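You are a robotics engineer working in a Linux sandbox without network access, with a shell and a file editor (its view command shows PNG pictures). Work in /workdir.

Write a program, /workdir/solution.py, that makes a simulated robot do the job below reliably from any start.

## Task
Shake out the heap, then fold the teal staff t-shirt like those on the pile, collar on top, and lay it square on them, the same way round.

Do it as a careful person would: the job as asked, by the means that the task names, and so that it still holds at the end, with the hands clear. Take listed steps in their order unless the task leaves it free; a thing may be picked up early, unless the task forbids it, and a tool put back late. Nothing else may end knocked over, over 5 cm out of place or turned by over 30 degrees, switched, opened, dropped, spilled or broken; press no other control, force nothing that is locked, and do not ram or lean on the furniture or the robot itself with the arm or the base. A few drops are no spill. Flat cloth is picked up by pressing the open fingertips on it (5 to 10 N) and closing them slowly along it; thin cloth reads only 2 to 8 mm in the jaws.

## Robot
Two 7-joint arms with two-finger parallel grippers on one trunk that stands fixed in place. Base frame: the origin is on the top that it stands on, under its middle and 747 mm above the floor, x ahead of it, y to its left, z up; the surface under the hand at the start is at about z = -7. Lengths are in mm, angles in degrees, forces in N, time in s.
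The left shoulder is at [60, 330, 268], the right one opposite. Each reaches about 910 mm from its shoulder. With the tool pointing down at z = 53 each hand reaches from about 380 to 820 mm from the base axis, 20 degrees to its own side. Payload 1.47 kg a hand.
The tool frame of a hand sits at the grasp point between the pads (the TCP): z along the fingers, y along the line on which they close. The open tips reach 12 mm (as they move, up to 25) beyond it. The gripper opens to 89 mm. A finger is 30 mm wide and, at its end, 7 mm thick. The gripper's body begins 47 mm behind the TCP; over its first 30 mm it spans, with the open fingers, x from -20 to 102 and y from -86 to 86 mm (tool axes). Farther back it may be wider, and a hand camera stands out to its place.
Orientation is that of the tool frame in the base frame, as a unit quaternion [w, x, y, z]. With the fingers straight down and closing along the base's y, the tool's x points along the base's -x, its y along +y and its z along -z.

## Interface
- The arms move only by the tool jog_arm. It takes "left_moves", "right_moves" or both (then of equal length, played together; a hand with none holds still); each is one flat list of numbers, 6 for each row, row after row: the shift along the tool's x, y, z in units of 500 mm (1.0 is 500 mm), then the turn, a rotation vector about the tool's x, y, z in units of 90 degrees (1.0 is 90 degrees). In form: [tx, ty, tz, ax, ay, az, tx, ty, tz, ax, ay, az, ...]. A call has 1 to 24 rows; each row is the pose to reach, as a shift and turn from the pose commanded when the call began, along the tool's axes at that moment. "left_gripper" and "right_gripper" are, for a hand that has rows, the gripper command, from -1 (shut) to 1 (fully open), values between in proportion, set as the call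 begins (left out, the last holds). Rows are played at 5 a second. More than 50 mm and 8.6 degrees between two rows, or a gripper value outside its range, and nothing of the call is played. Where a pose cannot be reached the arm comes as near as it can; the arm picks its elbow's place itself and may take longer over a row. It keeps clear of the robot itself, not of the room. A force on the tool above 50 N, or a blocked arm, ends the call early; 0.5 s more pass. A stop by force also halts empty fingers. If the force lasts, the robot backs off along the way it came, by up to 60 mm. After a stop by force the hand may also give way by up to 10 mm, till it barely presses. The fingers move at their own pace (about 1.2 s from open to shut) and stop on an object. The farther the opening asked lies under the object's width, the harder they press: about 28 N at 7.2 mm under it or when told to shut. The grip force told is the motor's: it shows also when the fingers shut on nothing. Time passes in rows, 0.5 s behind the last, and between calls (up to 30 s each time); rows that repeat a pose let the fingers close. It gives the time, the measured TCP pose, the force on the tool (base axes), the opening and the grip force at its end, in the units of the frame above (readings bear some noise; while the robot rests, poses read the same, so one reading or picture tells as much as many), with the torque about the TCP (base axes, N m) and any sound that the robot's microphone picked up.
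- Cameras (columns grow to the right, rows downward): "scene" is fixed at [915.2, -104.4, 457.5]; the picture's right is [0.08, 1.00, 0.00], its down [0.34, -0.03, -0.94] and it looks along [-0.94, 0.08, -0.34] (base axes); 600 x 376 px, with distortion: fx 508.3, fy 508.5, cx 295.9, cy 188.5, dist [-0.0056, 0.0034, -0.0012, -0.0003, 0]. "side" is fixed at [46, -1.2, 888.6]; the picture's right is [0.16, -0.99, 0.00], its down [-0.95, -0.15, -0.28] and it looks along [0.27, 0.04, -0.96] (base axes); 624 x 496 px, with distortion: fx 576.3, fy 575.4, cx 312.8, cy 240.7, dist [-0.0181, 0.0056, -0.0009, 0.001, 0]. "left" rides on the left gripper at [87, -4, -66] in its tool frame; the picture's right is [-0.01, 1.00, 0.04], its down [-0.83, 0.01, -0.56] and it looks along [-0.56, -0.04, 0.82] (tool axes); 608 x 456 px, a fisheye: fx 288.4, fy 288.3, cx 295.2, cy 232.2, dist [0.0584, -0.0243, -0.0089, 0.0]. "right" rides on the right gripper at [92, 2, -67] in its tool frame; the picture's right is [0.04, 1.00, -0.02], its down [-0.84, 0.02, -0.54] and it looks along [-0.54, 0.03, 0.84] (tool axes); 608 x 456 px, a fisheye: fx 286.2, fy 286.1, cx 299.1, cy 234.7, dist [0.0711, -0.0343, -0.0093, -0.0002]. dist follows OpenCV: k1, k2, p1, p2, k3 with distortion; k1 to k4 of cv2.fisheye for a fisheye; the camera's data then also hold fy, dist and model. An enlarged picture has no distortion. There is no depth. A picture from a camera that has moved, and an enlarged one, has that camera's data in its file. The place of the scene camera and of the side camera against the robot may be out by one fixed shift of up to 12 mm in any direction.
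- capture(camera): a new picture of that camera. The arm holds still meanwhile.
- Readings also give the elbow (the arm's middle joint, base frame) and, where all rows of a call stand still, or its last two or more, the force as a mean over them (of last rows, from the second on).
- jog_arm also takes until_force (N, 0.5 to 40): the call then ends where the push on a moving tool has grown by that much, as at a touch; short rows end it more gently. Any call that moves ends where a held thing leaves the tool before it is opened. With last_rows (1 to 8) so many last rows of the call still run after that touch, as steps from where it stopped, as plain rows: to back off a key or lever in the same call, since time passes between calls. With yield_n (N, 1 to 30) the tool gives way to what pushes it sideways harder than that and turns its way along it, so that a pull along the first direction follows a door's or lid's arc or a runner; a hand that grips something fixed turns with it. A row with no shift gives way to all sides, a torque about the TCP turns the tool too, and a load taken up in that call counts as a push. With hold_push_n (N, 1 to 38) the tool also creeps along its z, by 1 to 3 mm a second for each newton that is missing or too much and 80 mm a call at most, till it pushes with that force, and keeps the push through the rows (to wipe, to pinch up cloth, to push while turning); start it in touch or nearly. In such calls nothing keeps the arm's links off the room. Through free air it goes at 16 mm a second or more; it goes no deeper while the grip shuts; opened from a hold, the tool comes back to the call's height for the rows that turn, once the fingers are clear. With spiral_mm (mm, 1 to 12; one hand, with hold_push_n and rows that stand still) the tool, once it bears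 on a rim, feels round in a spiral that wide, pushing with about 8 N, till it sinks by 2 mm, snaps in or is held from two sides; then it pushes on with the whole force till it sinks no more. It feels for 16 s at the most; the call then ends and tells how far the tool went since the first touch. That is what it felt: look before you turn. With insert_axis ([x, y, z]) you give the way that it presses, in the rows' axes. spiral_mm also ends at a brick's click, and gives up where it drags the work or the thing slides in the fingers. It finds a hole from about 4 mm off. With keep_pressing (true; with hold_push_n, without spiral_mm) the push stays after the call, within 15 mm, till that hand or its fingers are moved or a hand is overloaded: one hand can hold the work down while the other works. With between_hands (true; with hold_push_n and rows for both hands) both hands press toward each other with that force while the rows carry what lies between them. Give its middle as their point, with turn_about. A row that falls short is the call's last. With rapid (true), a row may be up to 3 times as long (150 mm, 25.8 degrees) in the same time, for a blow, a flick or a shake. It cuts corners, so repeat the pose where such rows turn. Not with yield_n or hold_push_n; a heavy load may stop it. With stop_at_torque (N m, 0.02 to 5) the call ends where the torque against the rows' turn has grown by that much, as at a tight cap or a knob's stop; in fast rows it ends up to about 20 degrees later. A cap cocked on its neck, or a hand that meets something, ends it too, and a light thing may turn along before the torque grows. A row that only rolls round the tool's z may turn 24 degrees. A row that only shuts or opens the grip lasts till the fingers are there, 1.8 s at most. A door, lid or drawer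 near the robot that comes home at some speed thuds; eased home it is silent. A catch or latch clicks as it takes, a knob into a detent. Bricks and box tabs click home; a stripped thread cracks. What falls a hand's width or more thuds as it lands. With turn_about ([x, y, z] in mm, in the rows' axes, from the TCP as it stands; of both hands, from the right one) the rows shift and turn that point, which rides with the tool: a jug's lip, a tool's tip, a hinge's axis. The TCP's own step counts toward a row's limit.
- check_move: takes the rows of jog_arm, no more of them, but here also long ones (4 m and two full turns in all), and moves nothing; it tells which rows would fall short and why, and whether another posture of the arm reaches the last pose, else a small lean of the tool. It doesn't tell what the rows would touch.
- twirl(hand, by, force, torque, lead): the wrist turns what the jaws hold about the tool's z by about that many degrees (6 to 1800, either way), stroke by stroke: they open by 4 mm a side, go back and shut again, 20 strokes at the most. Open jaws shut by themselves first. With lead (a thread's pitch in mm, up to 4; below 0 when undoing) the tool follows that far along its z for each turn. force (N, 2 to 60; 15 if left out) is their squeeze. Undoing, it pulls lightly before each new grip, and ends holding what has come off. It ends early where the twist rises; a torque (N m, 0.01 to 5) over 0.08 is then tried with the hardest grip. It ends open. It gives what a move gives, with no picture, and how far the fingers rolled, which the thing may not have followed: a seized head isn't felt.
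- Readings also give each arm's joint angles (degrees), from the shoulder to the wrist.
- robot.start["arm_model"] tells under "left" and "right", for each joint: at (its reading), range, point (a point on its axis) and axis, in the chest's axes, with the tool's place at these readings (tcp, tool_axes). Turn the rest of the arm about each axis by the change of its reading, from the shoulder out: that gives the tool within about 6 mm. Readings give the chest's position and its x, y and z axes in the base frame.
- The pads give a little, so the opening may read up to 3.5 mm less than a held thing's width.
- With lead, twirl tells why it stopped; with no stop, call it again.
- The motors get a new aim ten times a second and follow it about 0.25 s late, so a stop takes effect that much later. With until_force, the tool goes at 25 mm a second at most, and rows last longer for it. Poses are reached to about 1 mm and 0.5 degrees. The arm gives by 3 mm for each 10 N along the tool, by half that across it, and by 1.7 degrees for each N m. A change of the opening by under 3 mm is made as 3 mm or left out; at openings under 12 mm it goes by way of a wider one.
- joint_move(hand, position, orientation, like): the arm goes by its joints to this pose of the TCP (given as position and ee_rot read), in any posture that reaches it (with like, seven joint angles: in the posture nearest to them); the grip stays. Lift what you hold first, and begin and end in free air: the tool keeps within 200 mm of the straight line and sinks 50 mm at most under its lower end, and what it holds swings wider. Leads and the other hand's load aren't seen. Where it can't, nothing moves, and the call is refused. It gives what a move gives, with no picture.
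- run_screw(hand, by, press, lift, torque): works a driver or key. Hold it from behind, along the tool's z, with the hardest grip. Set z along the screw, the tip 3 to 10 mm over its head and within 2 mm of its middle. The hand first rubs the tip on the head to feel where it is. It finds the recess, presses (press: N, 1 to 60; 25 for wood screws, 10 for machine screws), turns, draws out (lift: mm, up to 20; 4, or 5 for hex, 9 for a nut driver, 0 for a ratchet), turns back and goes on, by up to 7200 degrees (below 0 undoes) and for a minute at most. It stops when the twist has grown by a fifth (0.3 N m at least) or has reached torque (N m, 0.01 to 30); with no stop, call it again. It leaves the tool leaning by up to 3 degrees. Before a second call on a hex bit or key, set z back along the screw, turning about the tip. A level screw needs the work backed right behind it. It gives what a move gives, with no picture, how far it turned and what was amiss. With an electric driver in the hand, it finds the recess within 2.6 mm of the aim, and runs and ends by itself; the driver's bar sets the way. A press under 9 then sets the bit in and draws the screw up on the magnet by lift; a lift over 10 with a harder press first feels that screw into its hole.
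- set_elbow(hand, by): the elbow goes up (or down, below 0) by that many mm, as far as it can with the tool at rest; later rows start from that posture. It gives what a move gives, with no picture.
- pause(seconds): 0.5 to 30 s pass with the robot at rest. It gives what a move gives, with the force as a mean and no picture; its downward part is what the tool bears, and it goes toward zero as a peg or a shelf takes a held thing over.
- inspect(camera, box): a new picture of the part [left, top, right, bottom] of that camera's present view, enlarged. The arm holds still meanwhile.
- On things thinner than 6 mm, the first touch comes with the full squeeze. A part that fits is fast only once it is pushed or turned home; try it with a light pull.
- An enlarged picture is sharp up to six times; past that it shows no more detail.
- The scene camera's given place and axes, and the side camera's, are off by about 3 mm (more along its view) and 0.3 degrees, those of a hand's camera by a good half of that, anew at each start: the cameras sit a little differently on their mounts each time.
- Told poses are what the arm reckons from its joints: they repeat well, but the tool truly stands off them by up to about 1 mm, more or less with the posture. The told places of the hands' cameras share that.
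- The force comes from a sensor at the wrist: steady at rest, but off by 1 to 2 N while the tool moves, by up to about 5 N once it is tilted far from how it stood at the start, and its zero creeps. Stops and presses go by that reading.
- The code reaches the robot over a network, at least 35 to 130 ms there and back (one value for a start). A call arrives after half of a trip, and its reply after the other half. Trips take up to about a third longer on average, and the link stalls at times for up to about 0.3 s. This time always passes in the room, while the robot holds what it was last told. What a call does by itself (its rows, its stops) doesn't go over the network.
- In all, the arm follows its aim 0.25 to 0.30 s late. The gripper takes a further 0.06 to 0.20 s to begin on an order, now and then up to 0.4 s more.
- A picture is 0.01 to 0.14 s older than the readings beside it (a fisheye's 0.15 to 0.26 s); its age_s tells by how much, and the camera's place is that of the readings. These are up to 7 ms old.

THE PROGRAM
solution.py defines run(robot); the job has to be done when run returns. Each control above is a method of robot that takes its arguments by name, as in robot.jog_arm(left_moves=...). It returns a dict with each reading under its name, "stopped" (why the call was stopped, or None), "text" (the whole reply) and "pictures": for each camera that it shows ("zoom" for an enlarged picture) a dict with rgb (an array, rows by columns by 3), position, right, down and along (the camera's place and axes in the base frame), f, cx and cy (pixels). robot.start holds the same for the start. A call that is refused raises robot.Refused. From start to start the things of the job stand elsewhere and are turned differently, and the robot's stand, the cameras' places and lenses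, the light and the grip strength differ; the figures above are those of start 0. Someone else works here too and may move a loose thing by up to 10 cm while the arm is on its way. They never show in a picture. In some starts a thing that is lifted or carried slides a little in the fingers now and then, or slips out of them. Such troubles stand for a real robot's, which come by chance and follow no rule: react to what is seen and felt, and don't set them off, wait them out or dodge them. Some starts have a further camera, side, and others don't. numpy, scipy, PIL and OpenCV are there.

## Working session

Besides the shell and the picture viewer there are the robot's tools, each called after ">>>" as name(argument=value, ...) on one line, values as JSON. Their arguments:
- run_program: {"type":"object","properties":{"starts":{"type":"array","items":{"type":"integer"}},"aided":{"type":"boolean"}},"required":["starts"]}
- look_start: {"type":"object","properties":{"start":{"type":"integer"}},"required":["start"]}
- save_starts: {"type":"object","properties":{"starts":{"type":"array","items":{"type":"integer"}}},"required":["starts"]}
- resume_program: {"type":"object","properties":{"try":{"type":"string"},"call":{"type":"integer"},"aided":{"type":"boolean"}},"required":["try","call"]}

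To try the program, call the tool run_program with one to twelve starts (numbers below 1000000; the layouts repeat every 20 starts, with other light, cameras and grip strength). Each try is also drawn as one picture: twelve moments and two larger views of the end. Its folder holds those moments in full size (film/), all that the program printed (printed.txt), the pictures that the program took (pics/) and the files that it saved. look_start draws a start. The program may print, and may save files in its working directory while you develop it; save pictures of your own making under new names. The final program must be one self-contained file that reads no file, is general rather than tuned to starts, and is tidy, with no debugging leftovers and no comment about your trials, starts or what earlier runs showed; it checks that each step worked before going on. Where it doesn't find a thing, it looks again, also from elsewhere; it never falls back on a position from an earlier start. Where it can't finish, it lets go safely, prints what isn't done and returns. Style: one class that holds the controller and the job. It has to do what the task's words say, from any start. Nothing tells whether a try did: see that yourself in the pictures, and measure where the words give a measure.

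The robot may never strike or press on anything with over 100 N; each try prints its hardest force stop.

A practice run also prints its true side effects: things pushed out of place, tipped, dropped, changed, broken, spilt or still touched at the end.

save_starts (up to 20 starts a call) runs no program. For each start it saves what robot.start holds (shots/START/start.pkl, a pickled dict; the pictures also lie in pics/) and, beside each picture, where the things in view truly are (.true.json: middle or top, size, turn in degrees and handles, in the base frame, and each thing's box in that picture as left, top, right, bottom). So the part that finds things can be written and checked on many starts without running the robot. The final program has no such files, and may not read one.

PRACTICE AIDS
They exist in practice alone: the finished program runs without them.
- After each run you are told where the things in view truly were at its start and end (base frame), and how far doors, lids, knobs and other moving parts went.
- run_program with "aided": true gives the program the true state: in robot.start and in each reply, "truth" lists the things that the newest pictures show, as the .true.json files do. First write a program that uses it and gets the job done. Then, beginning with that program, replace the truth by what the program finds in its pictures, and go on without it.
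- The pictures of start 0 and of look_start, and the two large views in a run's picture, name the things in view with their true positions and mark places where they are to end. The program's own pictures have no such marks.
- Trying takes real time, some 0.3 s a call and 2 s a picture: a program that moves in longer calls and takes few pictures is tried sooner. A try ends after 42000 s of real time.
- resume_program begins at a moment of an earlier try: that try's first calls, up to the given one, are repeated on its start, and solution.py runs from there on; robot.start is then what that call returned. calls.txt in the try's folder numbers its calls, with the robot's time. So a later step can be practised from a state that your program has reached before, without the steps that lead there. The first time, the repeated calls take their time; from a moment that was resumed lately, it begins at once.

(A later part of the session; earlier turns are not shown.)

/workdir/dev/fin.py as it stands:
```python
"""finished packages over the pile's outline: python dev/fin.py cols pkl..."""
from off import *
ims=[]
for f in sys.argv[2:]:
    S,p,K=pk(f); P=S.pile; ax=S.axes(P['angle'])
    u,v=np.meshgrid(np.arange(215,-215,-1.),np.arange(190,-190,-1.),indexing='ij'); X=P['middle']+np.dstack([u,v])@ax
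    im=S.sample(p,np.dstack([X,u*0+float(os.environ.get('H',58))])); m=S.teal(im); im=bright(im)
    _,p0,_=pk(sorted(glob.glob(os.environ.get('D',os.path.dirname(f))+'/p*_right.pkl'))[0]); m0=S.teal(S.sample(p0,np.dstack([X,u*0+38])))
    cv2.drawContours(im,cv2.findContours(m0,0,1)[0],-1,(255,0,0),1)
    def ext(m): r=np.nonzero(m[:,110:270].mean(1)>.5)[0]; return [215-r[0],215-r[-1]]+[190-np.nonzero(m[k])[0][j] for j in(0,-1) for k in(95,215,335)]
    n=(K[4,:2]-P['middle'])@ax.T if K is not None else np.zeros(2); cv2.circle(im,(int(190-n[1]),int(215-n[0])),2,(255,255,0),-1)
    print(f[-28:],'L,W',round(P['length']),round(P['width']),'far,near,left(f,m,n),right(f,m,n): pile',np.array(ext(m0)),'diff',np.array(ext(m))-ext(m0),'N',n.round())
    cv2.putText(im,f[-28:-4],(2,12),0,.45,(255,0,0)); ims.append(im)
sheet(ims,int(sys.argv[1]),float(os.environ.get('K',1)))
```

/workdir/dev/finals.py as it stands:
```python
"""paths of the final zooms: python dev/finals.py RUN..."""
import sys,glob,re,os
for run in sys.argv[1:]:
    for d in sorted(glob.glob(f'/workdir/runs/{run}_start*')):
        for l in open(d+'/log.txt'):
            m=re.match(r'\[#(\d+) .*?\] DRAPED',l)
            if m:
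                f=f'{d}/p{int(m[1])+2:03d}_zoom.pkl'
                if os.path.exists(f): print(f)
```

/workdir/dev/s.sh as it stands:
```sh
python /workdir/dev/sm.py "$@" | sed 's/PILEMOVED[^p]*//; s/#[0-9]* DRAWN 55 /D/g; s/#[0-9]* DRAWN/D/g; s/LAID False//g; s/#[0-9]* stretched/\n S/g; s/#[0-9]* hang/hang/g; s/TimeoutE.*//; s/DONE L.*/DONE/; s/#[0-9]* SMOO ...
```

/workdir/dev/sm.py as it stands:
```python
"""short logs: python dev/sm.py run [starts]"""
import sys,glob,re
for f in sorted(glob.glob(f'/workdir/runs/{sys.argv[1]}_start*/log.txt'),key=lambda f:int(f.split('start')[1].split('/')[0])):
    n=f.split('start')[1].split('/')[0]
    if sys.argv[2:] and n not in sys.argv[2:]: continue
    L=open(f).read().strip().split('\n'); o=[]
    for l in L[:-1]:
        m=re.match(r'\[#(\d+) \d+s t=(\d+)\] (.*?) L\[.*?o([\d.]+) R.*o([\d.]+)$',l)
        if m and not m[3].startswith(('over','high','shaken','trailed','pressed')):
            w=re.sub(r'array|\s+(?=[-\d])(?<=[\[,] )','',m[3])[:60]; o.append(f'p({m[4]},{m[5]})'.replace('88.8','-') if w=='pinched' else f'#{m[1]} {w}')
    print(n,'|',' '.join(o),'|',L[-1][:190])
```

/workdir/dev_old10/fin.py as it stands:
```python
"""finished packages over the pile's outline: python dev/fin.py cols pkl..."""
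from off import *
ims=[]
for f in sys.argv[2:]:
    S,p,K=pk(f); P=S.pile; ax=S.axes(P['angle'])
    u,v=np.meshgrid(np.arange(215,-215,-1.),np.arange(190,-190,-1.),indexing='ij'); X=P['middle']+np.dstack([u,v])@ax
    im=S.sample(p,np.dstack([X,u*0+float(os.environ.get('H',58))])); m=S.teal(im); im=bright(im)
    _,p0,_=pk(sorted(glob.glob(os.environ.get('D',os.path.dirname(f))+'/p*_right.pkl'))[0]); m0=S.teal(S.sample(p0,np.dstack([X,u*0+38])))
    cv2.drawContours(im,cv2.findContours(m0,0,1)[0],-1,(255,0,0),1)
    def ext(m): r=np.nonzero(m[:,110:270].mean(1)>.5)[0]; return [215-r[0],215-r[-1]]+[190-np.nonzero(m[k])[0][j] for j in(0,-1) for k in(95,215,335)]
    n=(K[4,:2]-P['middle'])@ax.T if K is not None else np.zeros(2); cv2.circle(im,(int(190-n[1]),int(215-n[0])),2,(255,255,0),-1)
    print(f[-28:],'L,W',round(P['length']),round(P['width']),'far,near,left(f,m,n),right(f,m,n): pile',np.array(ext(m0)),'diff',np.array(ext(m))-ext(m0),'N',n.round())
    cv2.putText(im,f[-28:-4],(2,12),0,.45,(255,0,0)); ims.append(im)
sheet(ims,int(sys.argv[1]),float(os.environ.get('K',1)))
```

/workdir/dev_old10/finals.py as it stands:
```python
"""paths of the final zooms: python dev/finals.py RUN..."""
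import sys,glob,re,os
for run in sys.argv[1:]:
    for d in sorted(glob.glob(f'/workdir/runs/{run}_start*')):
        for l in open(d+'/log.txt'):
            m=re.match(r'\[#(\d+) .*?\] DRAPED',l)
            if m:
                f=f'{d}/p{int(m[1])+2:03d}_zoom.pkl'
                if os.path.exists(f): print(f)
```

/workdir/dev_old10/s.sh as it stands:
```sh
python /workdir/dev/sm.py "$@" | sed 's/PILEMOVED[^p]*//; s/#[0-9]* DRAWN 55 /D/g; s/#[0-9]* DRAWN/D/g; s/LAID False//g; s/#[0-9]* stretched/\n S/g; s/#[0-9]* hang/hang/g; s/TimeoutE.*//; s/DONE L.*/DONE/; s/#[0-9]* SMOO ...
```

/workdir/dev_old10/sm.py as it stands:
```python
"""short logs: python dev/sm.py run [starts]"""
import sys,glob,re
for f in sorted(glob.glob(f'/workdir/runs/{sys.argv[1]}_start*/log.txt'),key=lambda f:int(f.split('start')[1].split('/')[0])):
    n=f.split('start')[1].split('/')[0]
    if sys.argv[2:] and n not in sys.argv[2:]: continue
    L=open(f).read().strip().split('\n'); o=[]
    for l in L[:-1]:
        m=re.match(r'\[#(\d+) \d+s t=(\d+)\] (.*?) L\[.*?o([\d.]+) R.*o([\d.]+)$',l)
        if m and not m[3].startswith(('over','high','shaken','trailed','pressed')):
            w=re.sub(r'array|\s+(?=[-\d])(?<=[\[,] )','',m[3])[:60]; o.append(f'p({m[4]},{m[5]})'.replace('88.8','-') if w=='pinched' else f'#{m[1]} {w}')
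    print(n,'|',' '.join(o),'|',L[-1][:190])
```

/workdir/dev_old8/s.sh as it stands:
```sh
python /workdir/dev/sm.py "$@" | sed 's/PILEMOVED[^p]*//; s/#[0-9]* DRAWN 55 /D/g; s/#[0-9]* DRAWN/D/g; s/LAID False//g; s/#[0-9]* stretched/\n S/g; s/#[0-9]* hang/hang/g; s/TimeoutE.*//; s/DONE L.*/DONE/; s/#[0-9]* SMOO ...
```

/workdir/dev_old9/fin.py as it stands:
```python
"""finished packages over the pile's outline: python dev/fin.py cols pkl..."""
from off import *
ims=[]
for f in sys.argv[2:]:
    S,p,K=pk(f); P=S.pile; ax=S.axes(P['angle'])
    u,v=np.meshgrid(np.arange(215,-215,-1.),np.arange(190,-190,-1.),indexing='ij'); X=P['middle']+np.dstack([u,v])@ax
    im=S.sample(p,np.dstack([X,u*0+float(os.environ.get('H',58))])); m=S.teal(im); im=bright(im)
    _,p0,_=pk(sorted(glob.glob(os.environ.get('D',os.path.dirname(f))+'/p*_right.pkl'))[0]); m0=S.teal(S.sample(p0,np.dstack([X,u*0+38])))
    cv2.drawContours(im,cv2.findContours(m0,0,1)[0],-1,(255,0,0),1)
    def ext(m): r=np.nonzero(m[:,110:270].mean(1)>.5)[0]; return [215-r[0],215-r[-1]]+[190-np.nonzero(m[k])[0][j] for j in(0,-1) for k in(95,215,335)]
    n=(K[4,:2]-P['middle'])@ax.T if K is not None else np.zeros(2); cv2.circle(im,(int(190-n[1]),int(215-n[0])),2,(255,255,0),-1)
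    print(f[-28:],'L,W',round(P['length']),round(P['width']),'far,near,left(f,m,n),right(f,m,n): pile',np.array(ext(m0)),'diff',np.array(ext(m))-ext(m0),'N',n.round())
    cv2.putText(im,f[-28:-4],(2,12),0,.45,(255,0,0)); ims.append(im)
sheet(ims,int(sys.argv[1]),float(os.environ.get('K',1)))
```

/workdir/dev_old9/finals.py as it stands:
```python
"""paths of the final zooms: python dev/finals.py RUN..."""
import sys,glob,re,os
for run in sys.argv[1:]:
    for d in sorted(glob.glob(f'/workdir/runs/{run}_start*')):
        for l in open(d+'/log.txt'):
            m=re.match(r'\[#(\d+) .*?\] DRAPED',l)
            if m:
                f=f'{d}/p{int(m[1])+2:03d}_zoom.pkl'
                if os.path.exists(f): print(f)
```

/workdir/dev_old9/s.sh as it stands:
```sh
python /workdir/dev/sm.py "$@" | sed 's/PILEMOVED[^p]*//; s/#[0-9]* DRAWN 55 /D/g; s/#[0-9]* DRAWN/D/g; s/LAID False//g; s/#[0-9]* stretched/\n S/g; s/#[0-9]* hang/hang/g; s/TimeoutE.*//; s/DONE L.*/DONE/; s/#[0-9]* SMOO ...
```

>>> run_program(starts=[161,163,164,165,170,171,174,176,177,179,180,193], aided=true)

```text
start 161: the program ran to its end; ended at 272 s after 138 calls; force stops 0; side effects: none; picture: runs/023_start161/film.png
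truly, at the start (base frame, mm): teal staff t-shirt middle [302.0, 123.0, 33.0], its own corners (two of the hem, then the upper outer ends) [[229.0, 224.0, -2.0], [227.0, 165.0, 18.0], [182.0, 204.0, 6.0], [370.0, 174.0, -6.0]], the middle of its top edge [260.0, 6.0, -2.0], 14% lying open; folded teal t-shirt middle [345.0, -284.0, 29.0]; folded teal t-shirt middle [352.0, -290.0, 10.0]; shirt board middle [350.0, -288.0, -3.0], turned 89.0 degrees
truly, at the end (base frame, mm): teal staff t-shirt middle [359.0, -284.0, 49.0], its own corners (two of the hem, then the upper outer ends) [[197.0, -308.0, 40.0], [228.0, -265.0, 41.0], [323.0, -334.0, 46.0], [297.0, -221.0, 39.0]], the middle of its top edge [184.0, -268.0, 40.0], 27% lying open
The shirt lies folded on the pile.

start 163: the program ran to its end; ended at 428 s after 226 calls; force stops 0; side effects: none; picture: runs/023_start163/film.png
truly, at the start (base frame, mm): teal staff t-shirt middle [299.0, 49.0, 32.0], its own corners (two of the hem, then the upper outer ends) [[298.0, 99.0, -6.0], [312.0, -7.0, -6.0], [167.0, 128.0, -6.0], [362.0, 66.0, -6.0]], the middle of its top edge [191.0, 17.0, -6.0], 14% lying open; folded teal t-shirt middle [333.0, -317.0, 29.0]; folded teal t-shirt middle [339.0, -323.0, 10.0]; shirt board middle [337.0, -321.0, -3.0], turned 88.0 degrees
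truly, at the end (base frame, mm): teal staff t-shirt middle [354.0, -319.0, 47.0], its own corners (two of the hem, then the upper outer ends) [[208.0, -356.0, 40.0], [221.0, -264.0, 42.0], [315.0, -385.0, 45.0], [283.0, -263.0, 38.0]], the middle of its top edge [184.0, -314.0, 41.0], 27% lying open
Setback: stopped in row 3 (left hand): the held thing left the tool; the commanded pose is now the measured one.
The shirt lies folded on the pile.

start 164: the program ran to its end; ended at 350 s after 175 calls; force stops 0; side effects: none; picture: runs/023_start164/film.png
truly, at the start (base frame, mm): teal staff t-shirt middle [300.0, 123.0, 35.0], its own corners (two of the hem, then the upper outer ends) [[297.0, 217.0, -5.0], [318.0, 111.0, -7.0], [179.0, 209.0, 3.0], [363.0, 189.0, -8.0]], the middle of its top edge [263.0, 15.0, -4.0], 12% lying open; folded teal t-shirt middle [337.0, -216.0, 27.0]; folded teal t-shirt middle [343.0, -222.0, 8.0]; shirt board middle [341.0, -220.0, -5.0], turned 88.0 degrees
truly, at the end (base frame, mm): teal staff t-shirt middle [359.0, -220.0, 47.0], its own corners (two of the hem, then the upper outer ends) [[218.0, -226.0, 39.0], [235.0, -194.0, 39.0], [305.0, -288.0, 43.0], [318.0, -179.0, 38.0]], the middle of its top edge [180.0, -211.0, 39.0], 28% lying open
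The shirt lies folded on the pile.

start 165: the program ran to its end; ended at 273 s after 135 calls; force stops 0; side effects: none; picture: runs/023_start165/film.png
truly, at the start (base frame, mm): teal staff t-shirt middle [263.0, 171.0, 36.0], its own corners (two of the hem, then the upper outer ends) [[272.0, 268.0, 0.0], [310.0, 161.0, 0.0], [158.0, 235.0, 12.0], [352.0, 233.0, -1.0]], the middle of its top edge [261.0, 44.0, 3.0], 14% lying open; folded teal t-shirt middle [356.0, -216.0, 35.0]; folded teal t-shirt middle [362.0, -222.0, 16.0]; shirt board middle [361.0, -220.0, 2.0], turned 84.0 degrees
truly, at the end (base frame, mm): teal staff t-shirt middle [373.0, -214.0, 55.0], its own corners (two of the hem, then the upper outer ends) [[209.0, -237.0, 45.0], [310.0, -154.0, 57.0], [341.0, -257.0, 51.0], [320.0, -163.0, 44.0]], the middle of its top edge [204.0, -207.0, 52.0], 27% lying open
The shirt lies folded on the pile.

start 170: the program ran to its end; ended at 367 s after 213 calls; force stops 0; side effects: none; picture: runs/023_start170/film.png
truly, at the start (base frame, mm): teal staff t-shirt middle [298.0, 110.0, 30.0], its own corners (two of the hem, then the upper outer ends) [[295.0, 205.0, -6.0], [236.0, 178.0, -8.0], [174.0, 190.0, 2.0], [360.0, 168.0, -8.0]], the middle of its top edge [258.0, -4.0, -5.0], 14% lying open; folded teal t-shirt middle [345.0, -224.0, 27.0]; folded teal t-shirt middle [350.0, -231.0, 8.0]; shirt board middle [349.0, -229.0, -5.0], turned 78.0 degrees
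truly, at the end (base frame, mm): teal staff t-shirt middle [386.0, 192.0, 30.0], its own corners (two of the hem, then the upper outer ends) [[435.0, 383.0, -7.0], [302.0, 218.0, 32.0], [413.0, 16.0, -5.0], [432.0, 121.0, 49.0]], the middle of its top edge [510.0, 204.0, 12.0], 20% lying open

start 171: the program ran to its end; ended at 313 s after 160 calls; force stops 0; side effects: none; picture: runs/023_start171/film.png
truly, at the start (base frame, mm): teal staff t-shirt middle [293.0, 133.0, 41.0], its own corners (two of the hem, then the upper outer ends) [[289.0, 227.0, 1.0], [311.0, 122.0, -1.0], [171.0, 217.0, 9.0], [355.0, 199.0, -2.0]], the middle of its top edge [258.0, 25.0, 2.0], 12% lying open; folded teal t-shirt middle [373.0, -242.0, 33.0]; folded teal t-shirt middle [379.0, -248.0, 14.0]; shirt board middle [377.0, -246.0, 1.0], turned 87.0 degrees
truly, at the end (base frame, mm): teal staff t-shirt middle [396.0, -242.0, 54.0], its own corners (two of the hem, then the upper outer ends) [[235.0, -275.0, 45.0], [245.0, -212.0, 45.0], [344.0, -299.0, 51.0], [355.0, -187.0, 43.0]], the middle of its top edge [225.0, -236.0, 47.0], 26% lying open
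The shirt lies folded on the pile.

start 174: the program ran to its end; ended at 347 s after 185 calls; force stops 0; side effects: none; picture: runs/023_start174/film.png
truly, at the start (base frame, mm): teal staff t-shirt middle [290.0, 120.0, 31.0], its own corners (two of the hem, then the upper outer ends) [[310.0, 212.0, -7.0], [247.0, 137.0, 10.0], [190.0, 206.0, 2.0], [373.0, 178.0, -8.0]], the middle of its top edge [263.0, 10.0, -5.0], 12% lying open; folded teal t-shirt middle [361.0, -254.0, 27.0]; folded teal t-shirt middle [367.0, -260.0, 8.0]; shirt board middle [365.0, -258.0, -5.0], turned 81.0 degrees
truly, at the end (base frame, mm): teal staff t-shirt middle [485.0, 200.0, 20.0], its own corners (two of the hem, then the upper outer ends) [[551.0, 49.0, -7.0], [452.0, 89.0, 114.0], [395.0, 164.0, 1.0], [526.0, 500.0, -1.0]], the middle of its top edge [483.0, 214.0, -6.0], 23% lying open

start 176: the program ran to its end; ended at 268 s after 131 calls; force stops 0; side effects: none; picture: runs/023_start176/film.png
truly, at the start (base frame, mm): teal staff t-shirt middle [283.0, 141.0, 32.0], its own corners (two of the hem, then the upper outer ends) [[266.0, 267.0, -4.0], [192.0, 215.0, -4.0], [154.0, 217.0, 3.0], [341.0, 210.0, -7.0]], the middle of its top edge [251.0, 27.0, -4.0], 13% lying open; folded teal t-shirt middle [350.0, -220.0, 28.0]; folded teal t-shirt middle [358.0, -223.0, 9.0]
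truly, at the end (base frame, mm): teal staff t-shirt middle [368.0, -215.0, 47.0], its own corners (two of the hem, then the upper outer ends) [[226.0, -310.0, 48.0], [227.0, -227.0, 39.0], [320.0, -280.0, 51.0], [331.0, -190.0, 37.0]], the middle of its top edge [217.0, -275.0, 45.0], 27% lying open
The shirt lies folded on the pile.

start 177: the program ran to its end; ended at 296 s after 168 calls; force stops 0; side effects: none; picture: runs/023_start177/film.png
truly, at the start (base frame, mm): teal staff t-shirt middle [290.0, 122.0, 39.0], its own corners (two of the hem, then the upper outer ends) [[287.0, 216.0, -1.0], [307.0, 110.0, -3.0], [170.0, 209.0, 7.0], [353.0, 187.0, -4.0]], the middle of its top edge [252.0, 14.0, 0.0], 12% lying open; folded teal t-shirt middle [354.0, -255.0, 31.0]; folded teal t-shirt middle [360.0, -261.0, 13.0]
truly, at the end (base frame, mm): teal staff t-shirt middle [370.0, -264.0, 51.0], its own corners (two of the hem, then the upper outer ends) [[225.0, -245.0, 43.0], [252.0, -211.0, 43.0], [330.0, -325.0, 49.0], [302.0, -194.0, 41.0]], the middle of its top edge [196.0, -237.0, 42.0], 27% lying open
The shirt lies folded on the pile.

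start 179: the program ran to its end; ended at 279 s after 144 calls; force stops 0; side effects: none; picture: runs/023_start179/film.png
truly, at the start (base frame, mm): teal staff t-shirt middle [241.0, 3.0, 38.0], its own corners (two of the hem, then the upper outer ends) [[246.0, -90.0, -2.0], [223.0, 14.0, -4.0], [364.0, -80.0, 6.0], [180.0, -64.0, -5.0]], the middle of its top edge [275.0, 112.0, -1.0], 12% lying open; folded teal t-shirt middle [351.0, -296.0, 30.0]; folded teal t-shirt middle [357.0, -302.0, 11.0]; shirt board middle [355.0, -300.0, -2.0], turned 90.0 degrees
truly, at the end (base frame, mm): teal staff t-shirt middle [371.0, -296.0, 49.0], its own corners (two of the hem, then the upper outer ends) [[221.0, -314.0, 41.0], [222.0, -266.0, 42.0], [328.0, -366.0, 52.0], [319.0, -257.0, 39.0]], the middle of its top edge [197.0, -296.0, 42.0], 27% lying open
The shirt lies folded on the pile.

start 180: the program ran to its end; ended at 311 s after 143 calls; force stops 0; side effects: none; picture: runs/023_start180/film.png
truly, at the start (base frame, mm): teal staff t-shirt middle [278.0, -43.0, 32.0], its own corners (two of the hem, then the upper outer ends) [[282.0, 49.0, -5.0], [319.0, -49.0, -5.0], [163.0, 23.0, 7.0], [355.0, 30.0, -6.0]], the middle of its top edge [271.0, -162.0, -2.0], 13% lying open; folded teal t-shirt middle [374.0, -372.0, 29.0]; folded teal t-shirt middle [379.0, -379.0, 11.0]; shirt board middle [378.0, -377.0, -3.0], turned 76.0 degrees
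truly, at the end (base frame, mm): teal staff t-shirt middle [389.0, -375.0, 50.0], its own corners (two of the hem, then the upper outer ends) [[240.0, -345.0, 43.0], [267.0, -324.0, 41.0], [331.0, -410.0, 48.0], [342.0, -316.0, 38.0]], the middle of its top edge [219.0, -347.0, 41.0], 27% lying open
The shirt lies folded on the pile.

start 193: the program ran to its end; ended at 381 s after 198 calls; force stops 0; side effects: none; picture: runs/023_start193/film.png
truly, at the start (base frame, mm): teal staff t-shirt middle [264.0, 192.0, 34.0], its own corners (two of the hem, then the upper outer ends) [[263.0, 269.0, -7.0], [284.0, 156.0, -6.0], [119.0, 181.0, -6.0], [331.0, 239.0, -8.0]], the middle of its top edge [230.0, 61.0, -4.0], 14% lying open; folded teal t-shirt middle [337.0, -201.0, 28.0]; folded teal t-shirt middle [343.0, -207.0, 9.0]; shirt board middle [342.0, -205.0, -4.0], turned 87.0 degrees
truly, at the end (base frame, mm): teal staff t-shirt middle [361.0, -205.0, 48.0], its own corners (two of the hem, then the upper outer ends) [[206.0, -208.0, 38.0], [215.0, -123.0, 47.0], [326.0, -255.0, 43.0], [329.0, -146.0, 35.0]], the middle of its top edge [196.0, -205.0, 54.0], 26% lying open
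Setback: stopped in row 12 (left hand): the held thing left the tool; the commanded pose is now the measured one.
The shirt lies folded on the pile.
```

```bash
cd /workdir; for d in runs/023_start*; do echo $d $(grep -E "HEIGHT|STILLOK|PATTROUBLE" $d/log.txt | sed 's/^\[[^]]*\]//; s/ L\[.*//; s/size None//'); done; sh dev/s.sh 023
```

```text
runs/023_start161 HEIGHT before top 87 mid 57.6 HEIGHT after top 79 mid 54.6 STILLOK x
runs/023_start163 HEIGHT before top 81 mid 56.0 HEIGHT after top 71 mid 53.0 STILLOK x
runs/023_start164 HEIGHT before top 93 mid 58.3 HEIGHT after top 83 mid 54.3 STILLOK x
runs/023_start165 HEIGHT before top 94 mid 60.5 HEIGHT after top 82 mid 55.5 STILLOK x
runs/023_start170
runs/023_start171 HEIGHT before top 85 mid 58.2 HEIGHT after top 78 mid 55.2 STILLOK x
runs/023_start174
runs/023_start176 HEIGHT before top 89 mid 58.9 HEIGHT after top 76 mid 53.9 STILLOK x
runs/023_start177 HEIGHT before top 92 mid 58.3 HEIGHT after top 79 mid 54.3 STILLOK x
runs/023_start179 HEIGHT before top 83 mid 56.3 HEIGHT after top 77 mid 53.3 STILLOK x
runs/023_start180 HEIGHT before top 86 mid 58.5 HEIGHT after top 76 mid 55.5 STILLOK x
runs/023_start193 HEIGHT before top 92 mid 58.5 HEIGHT after top 80 mid 55.5 STILLOK x
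161 | #8 p(8.2,88.7) hang 644 p(6.5,5.4) hang 703 p(4.8,5.1) 
 S 682 Dz265 [-138.   52.] #41  p(4.4,4.4) 
 S 446 D 2 z401 [-18. 194.] #57 COLLAR None true [247. 432.] False D 18 z401 [-22. 194.] #58 COLLAR None true [247. 433.] False Dz437 [-64. 188.] #67 LAID True p(3.7,3.1) 
 S 453 D 2 z450 [-18.  71.] #84 COLLAR [586. 277.   2.] true [586. 282.] False #85 CLOTH 649 p(4.4,5.1) #92 HALVED [322. 483.] SM 0.3/0.59 p(7.1,6.8) #103 TURNED (140,364) #111 DRAPED x SM 1.9/0.68 #115 DONE #121 HEIGHT before top 87 mid 57.6 size None #133 HEIGHT after top 79 mid 54.6 size None #134 PATTED x SM 1.3/0.69 | [#138 6206s t=272] STILLOK x L[450,261,490] F[0.0,0.6,-0.3] o88.7 R[450,-242,491] F[-0.1,0.3,-0.4] o88.7
163 | #8 p(11.5,88.7) hang 459 p(9.2,15.1) hang None hang 591 p(6.5,13.7) hang 674 p(5.9,11.2) 
 S 618 Dz265 [-260. -185.] #53  p(5.9,7.6) 
 S 541 Dz330 [-284.  -37.] #68  #71 TROUBLE stopped in row 3 (left hand): the held thing left th hang 659 p(4.9,3.6) 
 S 671 Dz293 [-66.   1.] #101  p(4.3,3.6) 
 S 557 Dz513 [-60. -45.] #128  p(4.0,3.6) 
 S 682 Dz427 [-58. -194.] #153 LAID True p(4.0,5.9) 
 S 463 D 2 z441 [-12. -37.] #170 COLLAR [594. 179.  28.] true [596. 181.] False #171 CLOTH 646 p(4.0,3.6) #178 HALVED [331. 477.] SM 0.0/0.49 p(6.8,6.5) #190 TURNED (138,362) #199 DRAPED x SM 0.6/0.66 #203 DONE #209 HEIGHT before top 81 mid 56.0 size None #221 HEIGHT after top 71 mid 53.0 size None #222 PATTED x SM 0.0/0.61 | [#226 8902s t=428] STILLOK x L[450,181,490] F[0.2,0.1,-0.7] o88.7 R[451,-282,490] F[-0.4,-0.0,-0.2] o88.4
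164 | #8 p(9.6,88.7) hang 532 p(7.5,7.5) hang 604 p(6.1,6.7) hang 733 p(5.2,4.1) 
 S 682 Dz367 [-58. -56.] #56  p(4.9,3.5) 
 S 543 Dz512 [-58.  98.] #80  p(4.3,6.7) 
 S 682 Dz384 [-76. 175.] #102 LAID True p(3.5,4.9) 
 S 442 D 2 z432 [-4. -51.] #117 COLLAR [604. 280.   6.] true [596. 274.] False #118 CLOTH 645 p(4.1,4.3) #125 HALVED [322. 493.] SM 0.1/0.65 p(6.7,7.2) #137 TURNED (138,364) #146 DRAPED x SM 0.2/0.65 #150 DONE #156 HEIGHT before top 93 mid 58.3 size None #170 HEIGHT after top 83 mid 54.3 size None #171 PATTED x SM 0.1/0.68 | [#175 7450s t=350] STILLOK x L[450,272,490] F[0.1,-0.2,0.3] o88.7 R[450,-198,491] F[-0.2,0.3,0.5] o88.7
165 | #8 p(6.1,88.9) hang 534 p(4.2,4.2) hang 714 p(4.6,3.4) 
 S 682 Dz265 [-80. -145.] #42  p(4.2,4.9) 
 S 652 Dz307 [-60. -176.] #63  p(3.4,4.2) 
 S 459 D 2 z428 [-10. -33.] #81 COLLAR [591. 302.   5.] true [586. 303.] False #82 CLOTH 632 p(3.4,4.9) #89 HALVED [323. 453.] SM 0.0/0.61 p(9.1,6.8) #101 TURNED (136,359) #109 DRAPED x SM 2.4/0.74 #113 DONE #119 HEIGHT before top 94 mid 60.5 size None #130 HEIGHT after top 82 mid 55.5 size None #131 PATTED x SM 1.4/0.77 | [#135 5984s t=272] STILLOK x L[450,278,490] F[-0.3,0.5,-0.5] o88.9 R[450,-215,490] F[-0.6,0.2,-0.3] o88.9
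170 | #8 p(6.4,88.7) hang 468 p(3.5,5.2) hang 728 p(4.9,4.9) 
 S 682 Dz365 [-64. 118.] #51 LAID True p(3.5,2.9) 
 S 386 D 2 z461 [-8. -58.] #70 COLLAR None true [252.  66.] True D 18 z477 [-34. -62.] #73 COLLAR None true [252.  66.] True 
 S 396 D 2 z466 [-8. -64.] #87 COLLAR None true [253.  63.] True D 18 z481 [-32. -67.] #90 COLLAR None true [253.  64.] True Dz510 [-68. -71.] #99  p(3.2,3.5) p(3.2,3.5) 
 S 317 Dz470 [-70. -71.] #126  p(4.3,3.2) p(4.3,4.3) 
 S 371 Dz465 [-56. -126.] #153 LAID True p(3.2,3.2) 
 S 415 D 2 z462 [-20. -45.] #170 COLLAR None true [582. 230.] True D 18 z462 [-20. -42.] #171 COLLAR None true [582. 230.] True 
 S 413 D 2 z461 [-16. -58.] #183 COLLAR None true [586. 232.] True D 18 z470 [-24. -58.] #186 COLLAR None true [579. 231.] True Dz501 [-86. -64.] #195  p(4.3,3.2) p(4.3,5.2) #205 TIMEOUT x | [#213 7674s t=367] PUTDOWN x L[451,271,490] F[-0.8,-0.5,-1.1] o88.4 R[449,-202,486] F[-0.3,0.4,-0.4] o88.4
171 | #8 p(10.8,-) hang 501 p(9.2,5.2) hang 755 p(4.8,4.4) 
 S 682 Dz379 [-68. 116.] #48  p(3.6,4.0) 
 S 682 Dz388 [-58. 198.] #69 LAID True p(3.6,4.0) 
 S 449 D 2 z441 [-14. -53.] #86 COLLAR [585. 270.  18.] true [587. 272.] True #87 SWAP x p(4.8,4.0) 
 S 453 D 2 z437 [-16. -32.] #105 COLLAR [583. 290.  24.] true [582. 287.] False #106 CLOTH 634 p(4.8,4.0) #113 HALVED [324. 471.] SM 0.0/0.53 p(7.6,6.4) #125 TURNED (134,356) #134 DRAPED x SM 0.1/0.58 #138 DONE #144 HEIGHT before top 85 mid 58.2 size None #155 HEIGHT after top 78 mid 55.2 size None #156 PATTED x SM 0.1/0.58 | [#160 6429s t=313] STILLOK x L[450,258,490] F[-0.3,0.5,0.3] o88.8 R[450,-226,490] F[-0.8,-0.4,0.3] o88.8
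174 | #8 p(9.8,88.9) hang 488 p(8.2,6.2) hang 686 p(7.4,6.2) 
 S 634 Dz265 [-176.   28.] #42  p(6.6,4.7) 
 S 424 D 2 z339 [-44. -80.] #52 COLLAR None true [340. 422.] True D 18 z339 [-44. -77.] #53 COLLAR None true [340. 422.] True Dz361 [-60. -93.] #62  p(5.1,3.9) p(5.1,4.3) 
 S 293 Dz495 [-68.  65.] #96  p(4.3,3.9) p(3.5,3.9) 
 S 372 Dz465 [-80. -51.] #123  p(4.3,3.9) p(4.3,7.0) 
 S 573 Dz429 [-74. 183.] #154 LAID True p(4.7,4.7) 
 S 451 D 2 z428 [-8. -42.] #169 COLLAR [597. 273.   9.] true [597. 274.] True #170 SWAP x p(2.7,3.9) #178 TIMEOUT x | [#185 7381s t=347] PUTDOWN x L[450,265,491] F[-0.5,-0.3,0.5] o88.9 R[447,-214,485] F[0.2,-0.5,-0.1] o88.9
176 | #8 p(6.0,-) hang 707 p(4.0,4.4) hang 774 p(6.4,4.4) 
 S 682 Dz265 [-64. -12.] #41  p(4.4,4.0) 
 S 558 Dz402 [-68. -153.] #65 LAID True p(4.4,4.0) 
 S 448 D 2 z443 [-4. -13.] #80 COLLAR [585. 313.  29.] true [580. 305.] False #81 CLOTH 642 p(4.8,4.0) #88 HALVED [316. 485.] SM 0.4/0.68 p(6.8,7.2) #97 TURNED (131,364) #105 DRAPED x SM 1.8/0.76 #109 DONE #115 HEIGHT before top 89 mid 58.9 size None #126 HEIGHT after top 76 mid 53.9 size None #127 PATTED x SM 1.6/0.76 | [#131 6242s t=268] STILLOK x L[450,286,490] F[0.2,-0.2,-0.7] o88.8 R[450,-216,490] F[0.1,-0.3,-0.3] o88.4
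177 | #8 p(8.5,88.7) hang 529 p(6.5,5.2) hang 712 p(5.6,5.2) 
 S 682 Dz354 [-62.  70.] #50  p(5.2,4.0) 
 S 552 Dz486 [-66. -46.] #73  p(4.3,4.0) 
 S 682 Dz411 [-56. 173.] #97 LAID True p(4.0,4.0) 
 S 446 D 2 z449 [-12. -42.] #114 COLLAR [584. 266.  17.] true [586. 272.] False #115 CLOTH 646 p(4.9,4.0) #122 HALVED [321. 487.] SM 0.0/0.57 p(7.2,7.2) #132 TURNED (141,371) #141 DRAPED x SM 0.4/0.65 #145 DONE #151 HEIGHT before top 92 mid 58.3 size None #163 HEIGHT after top 79 mid 54.3 size None #164 PATTED x SM 0.2/0.63 | [#168 6883s t=295] STILLOK x L[450,253,490] F[0.2,0.0,-0.3] o88.7 R[449,-232,490] F[0.2,-0.2,-0.5] o88.7
179 | #8 p(6.9,-) hang 750 p(6.3,4.8) hang 823 p(7.5,3.9) 
 S 683 Dz296 [-64. -61.] #47  p(6.9,5.1) 
 S 622 Dz424 [-66. -145.] #74 LAID True p(3.9,3.6) 
 S 436 D 2 z444 [-14. -18.] #91 COLLAR [583. 206.  38.] true [582. 198.] False #92 CLOTH 642 p(4.5,3.6) #99 HALVED [326. 468.] SM 0.0/0.48 p(6.3,6.0) #110 TURNED (136,361) #118 DRAPED x SM 0.2/0.67 #122 DONE #128 HEIGHT before top 83 mid 56.3 size None #139 HEIGHT after top 77 mid 53.3 size None #140 PATTED x SM 0.5/0.66 | [#144 6101s t=279] STILLOK x L[449,172,490] F[0.8,-0.1,-0.8] o88.8 R[450,-283,490] F[0.4,0.1,-0.2] o88.8
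180 | #8 p(6.9,-) hang 565 p(4.0,5.0) hang 749 p(6.9,4.3) 
 S 682 Dz265 [-70.  59.] #42  p(3.6,4.3) 
 S 538 Dz436 [-86.  30.] #64 LAID True p(5.0,5.0) 
 S 445 D 2 z387 [-28.  81.] #75 COLLAR [579. 106.  15.] true [592. 114.] True #76 SWAP x p(5.9,4.0) 
 S 463 D 2 z386 [-8. -54.] #90 COLLAR [592.  68.   0.] true [598.  64.] False #91 CLOTH 590 p(4.3,4.0) #98 HALVED [308. 477.] SM 0.2/0.56 p(7.3,6.9) #109 TURNED (139,367) #117 DRAPED x SM 0.0/0.54 #121 DONE #127 HEIGHT before top 86 mid 58.5 size None #138 HEIGHT after top 76 mid 55.5 size None #139 PATTED x SM 0.0/0.57 | [#143 6565s t=311] STILLOK x L[450,94,490] F[-0.7,-0.1,-0.4] o88.8 R[450,-391,489] F[0.4,0.2,0.3] o88.8
193 | #8 p(3.0,88.9) #14 TROUBLE stopped in row 12 (left hand): the held thing left t p(7.2,88.9) hang 733 p(5.3,4.2) hang 771 p(7.6,4.2) 
 S 682 Dz265 [-200.   96.] #52  p(4.9,4.2) 
 S 551 Dz501 [-58.  36.] #79  p(4.6,4.6) 
 S 682 Dz374 [-62. 170.] #101 LAID True p(6.1,5.3) 
 S 450 D 2 z464 [-12. -51.] #120 COLLAR [562. 297.   5.] true [568. 305.] True #121 SWAP x p(4.2,4.6) 
 S 458 D 2 z458 [-18. -35.] #142 COLLAR [552. 325.  32.] true [556. 330.] False #143 CLOTH 631 p(4.6,6.1) #150 HALVED [313. 473.] SM 0.0/0.55 p(8.0,7.2) #161 TURNED (132,364) #169 DRAPED x SM 0.9/0.71 #173 DONE #179 HEIGHT before top 92 mid 58.5 size None #193 HEIGHT after top 80 mid 55.5 size None #194 PATTED x SM 0.9/0.66 | [#198 7372s t=381] STILLOK x L[451,297,490] F[0.2,-0.1,-0.1] o88.5 R[450,-186,490] F[-0.1,-0.3,-0.4] o88.9
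```

```bash
cd /workdir; sed 's/DRAPED/PATTED/' dev/finals.py > dev/patted.py; python dev/fin.py 5 $(python dev/finals.py 023); cp v/a.jpg v/before.jpg; python dev/fin.py 5 $(python dev/patted.py 023)
```

```text
s/023_start161/p113_zoom.pkl L,W 337 266 far,near,left(f,m,n),right(f,m,n): pile [ 170 -165  135  134  137 -136 -133 -139] diff [-3 -5  3  5  5  2 -4  5] N [-174.   18.]
s/023_start163/p201_zoom.pkl L,W 336 267 far,near,left(f,m,n),right(f,m,n): pile [ 170 -164  134  134  136 -135 -133 -139] diff [-2  9 -4  0  0  1 -5  5] N [-157.   -1.]
s/023_start164/p148_zoom.pkl L,W 341 269 far,near,left(f,m,n),right(f,m,n): pile [ 170 -167  136  136  140 -140 -136 -140] diff [  1   1  -2  -1  -2   5 -10   2] N [-167.    4.]
s/023_start165/p111_zoom.pkl L,W 337 266 far,near,left(f,m,n),right(f,m,n): pile [ 169 -165  135  136  140 -138 -134 -139] diff [-1 -2  0  3  1  5 -4 -3] N [-166.   -7.]
s/023_start171/p136_zoom.pkl L,W 338 268 far,near,left(f,m,n),right(f,m,n): pile [ 169 -166  135  135  138 -139 -135 -140] diff [1 9 0 0 0 4 5 6] N [-156.    5.]
s/023_start176/p107_zoom.pkl L,W 337 268 far,near,left(f,m,n),right(f,m,n): pile [ 170 -164  138  137  139 -137 -135 -137] diff [-1  5  1  5 10  2 -6  2] N [-156.   -5.]
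s/023_start177/p143_zoom.pkl L,W 337 266 far,near,left(f,m,n),right(f,m,n): pile [ 170 -165  134  135  139 -138 -134 -138] diff [ -3  -3  -6  -5  -5  -5 -11  -1] N [-169.    8.]
s/023_start179/p120_zoom.pkl L,W 337 267 far,near,left(f,m,n),right(f,m,n): pile [ 170 -165  135  135  138 -135 -132 -137] diff [-2  3 -1  4  4  2 -5  3] N [-160.    0.]
s/023_start180/p119_zoom.pkl L,W 336 265 far,near,left(f,m,n),right(f,m,n): pile [ 165 -166  134  136  138 -131 -131 -135] diff [ 1  1 -6 -3 -2  2 -2  1] N [-164.  -11.]
s/023_start193/p171_zoom.pkl L,W 334 264 far,near,left(f,m,n),right(f,m,n): pile [ 169 -163  134  134  137 -138 -134 -138] diff [-2  4 -3 -2 -5  5 -4  2] N [-155.   -7.]
s/023_start161/p136_zoom.pkl L,W 337 266 far,near,left(f,m,n),right(f,m,n): pile [ 170 -165  135  134  137 -136 -133 -139] diff [-3 -7  1  5  2  1 -7  3] N [-175.   16.]
s/023_start163/p224_zoom.pkl L,W 336 267 far,near,left(f,m,n),right(f,m,n): pile [ 170 -164  134  134  136 -135 -133 -139] diff [-2  6 -4  1 -3  1 -5  6] N [-161.    0.]
s/023_start164/p173_zoom.pkl L,W 341 269 far,near,left(f,m,n),right(f,m,n): pile [ 170 -167  136  136  140 -140 -136 -140] diff [  0  -2  -5  -1  -3   4 -11   1] N [-169.    3.]
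s/023_start165/p133_zoom.pkl L,W 337 266 far,near,left(f,m,n),right(f,m,n): pile [ 169 -165  135  136  140 -138 -134 -139] diff [-2 -1  0  4  0  4 -5 -3] N [-167.   -8.]
s/023_start171/p158_zoom.pkl L,W 338 268 far,near,left(f,m,n),right(f,m,n): pile [ 169 -166  135  135  138 -139 -135 -140] diff [ 1  8 -1  0 -2  4  5  6] N [-157.    4.]
s/023_start176/p129_zoom.pkl L,W 337 268 far,near,left(f,m,n),right(f,m,n): pile [ 170 -164  138  137  139 -137 -135 -137] diff [-2  3 -1  2  6  0 -9  0] N [-158.   -5.]
s/023_start177/p166_zoom.pkl L,W 337 266 far,near,left(f,m,n),right(f,m,n): pile [ 170 -165  134  135  139 -138 -134 -138] diff [ -4  -6  -6  -5  -6  -7 -13  -1] N [-171.    7.]
s/023_start179/p142_zoom.pkl L,W 337 267 far,near,left(f,m,n),right(f,m,n): pile [ 170 -165  135  135  138 -135 -132 -137] diff [-3  2 -3  4  2  2 -5  4] N [-161.    0.]
s/023_start180/p141_zoom.pkl L,W 336 265 far,near,left(f,m,n),right(f,m,n): pile [ 165 -166  134  136  138 -131 -131 -135] diff [ 1 -1 -5 -3 -2  2 -2  1] N [-166.  -11.]
s/023_start193/p196_zoom.pkl L,W 334 264 far,near,left(f,m,n),right(f,m,n): pile [ 169 -163  134  134  137 -138 -134 -138] diff [-2  3 -6 -2 -5  4 -4  1] N [-156.   -8.]
```

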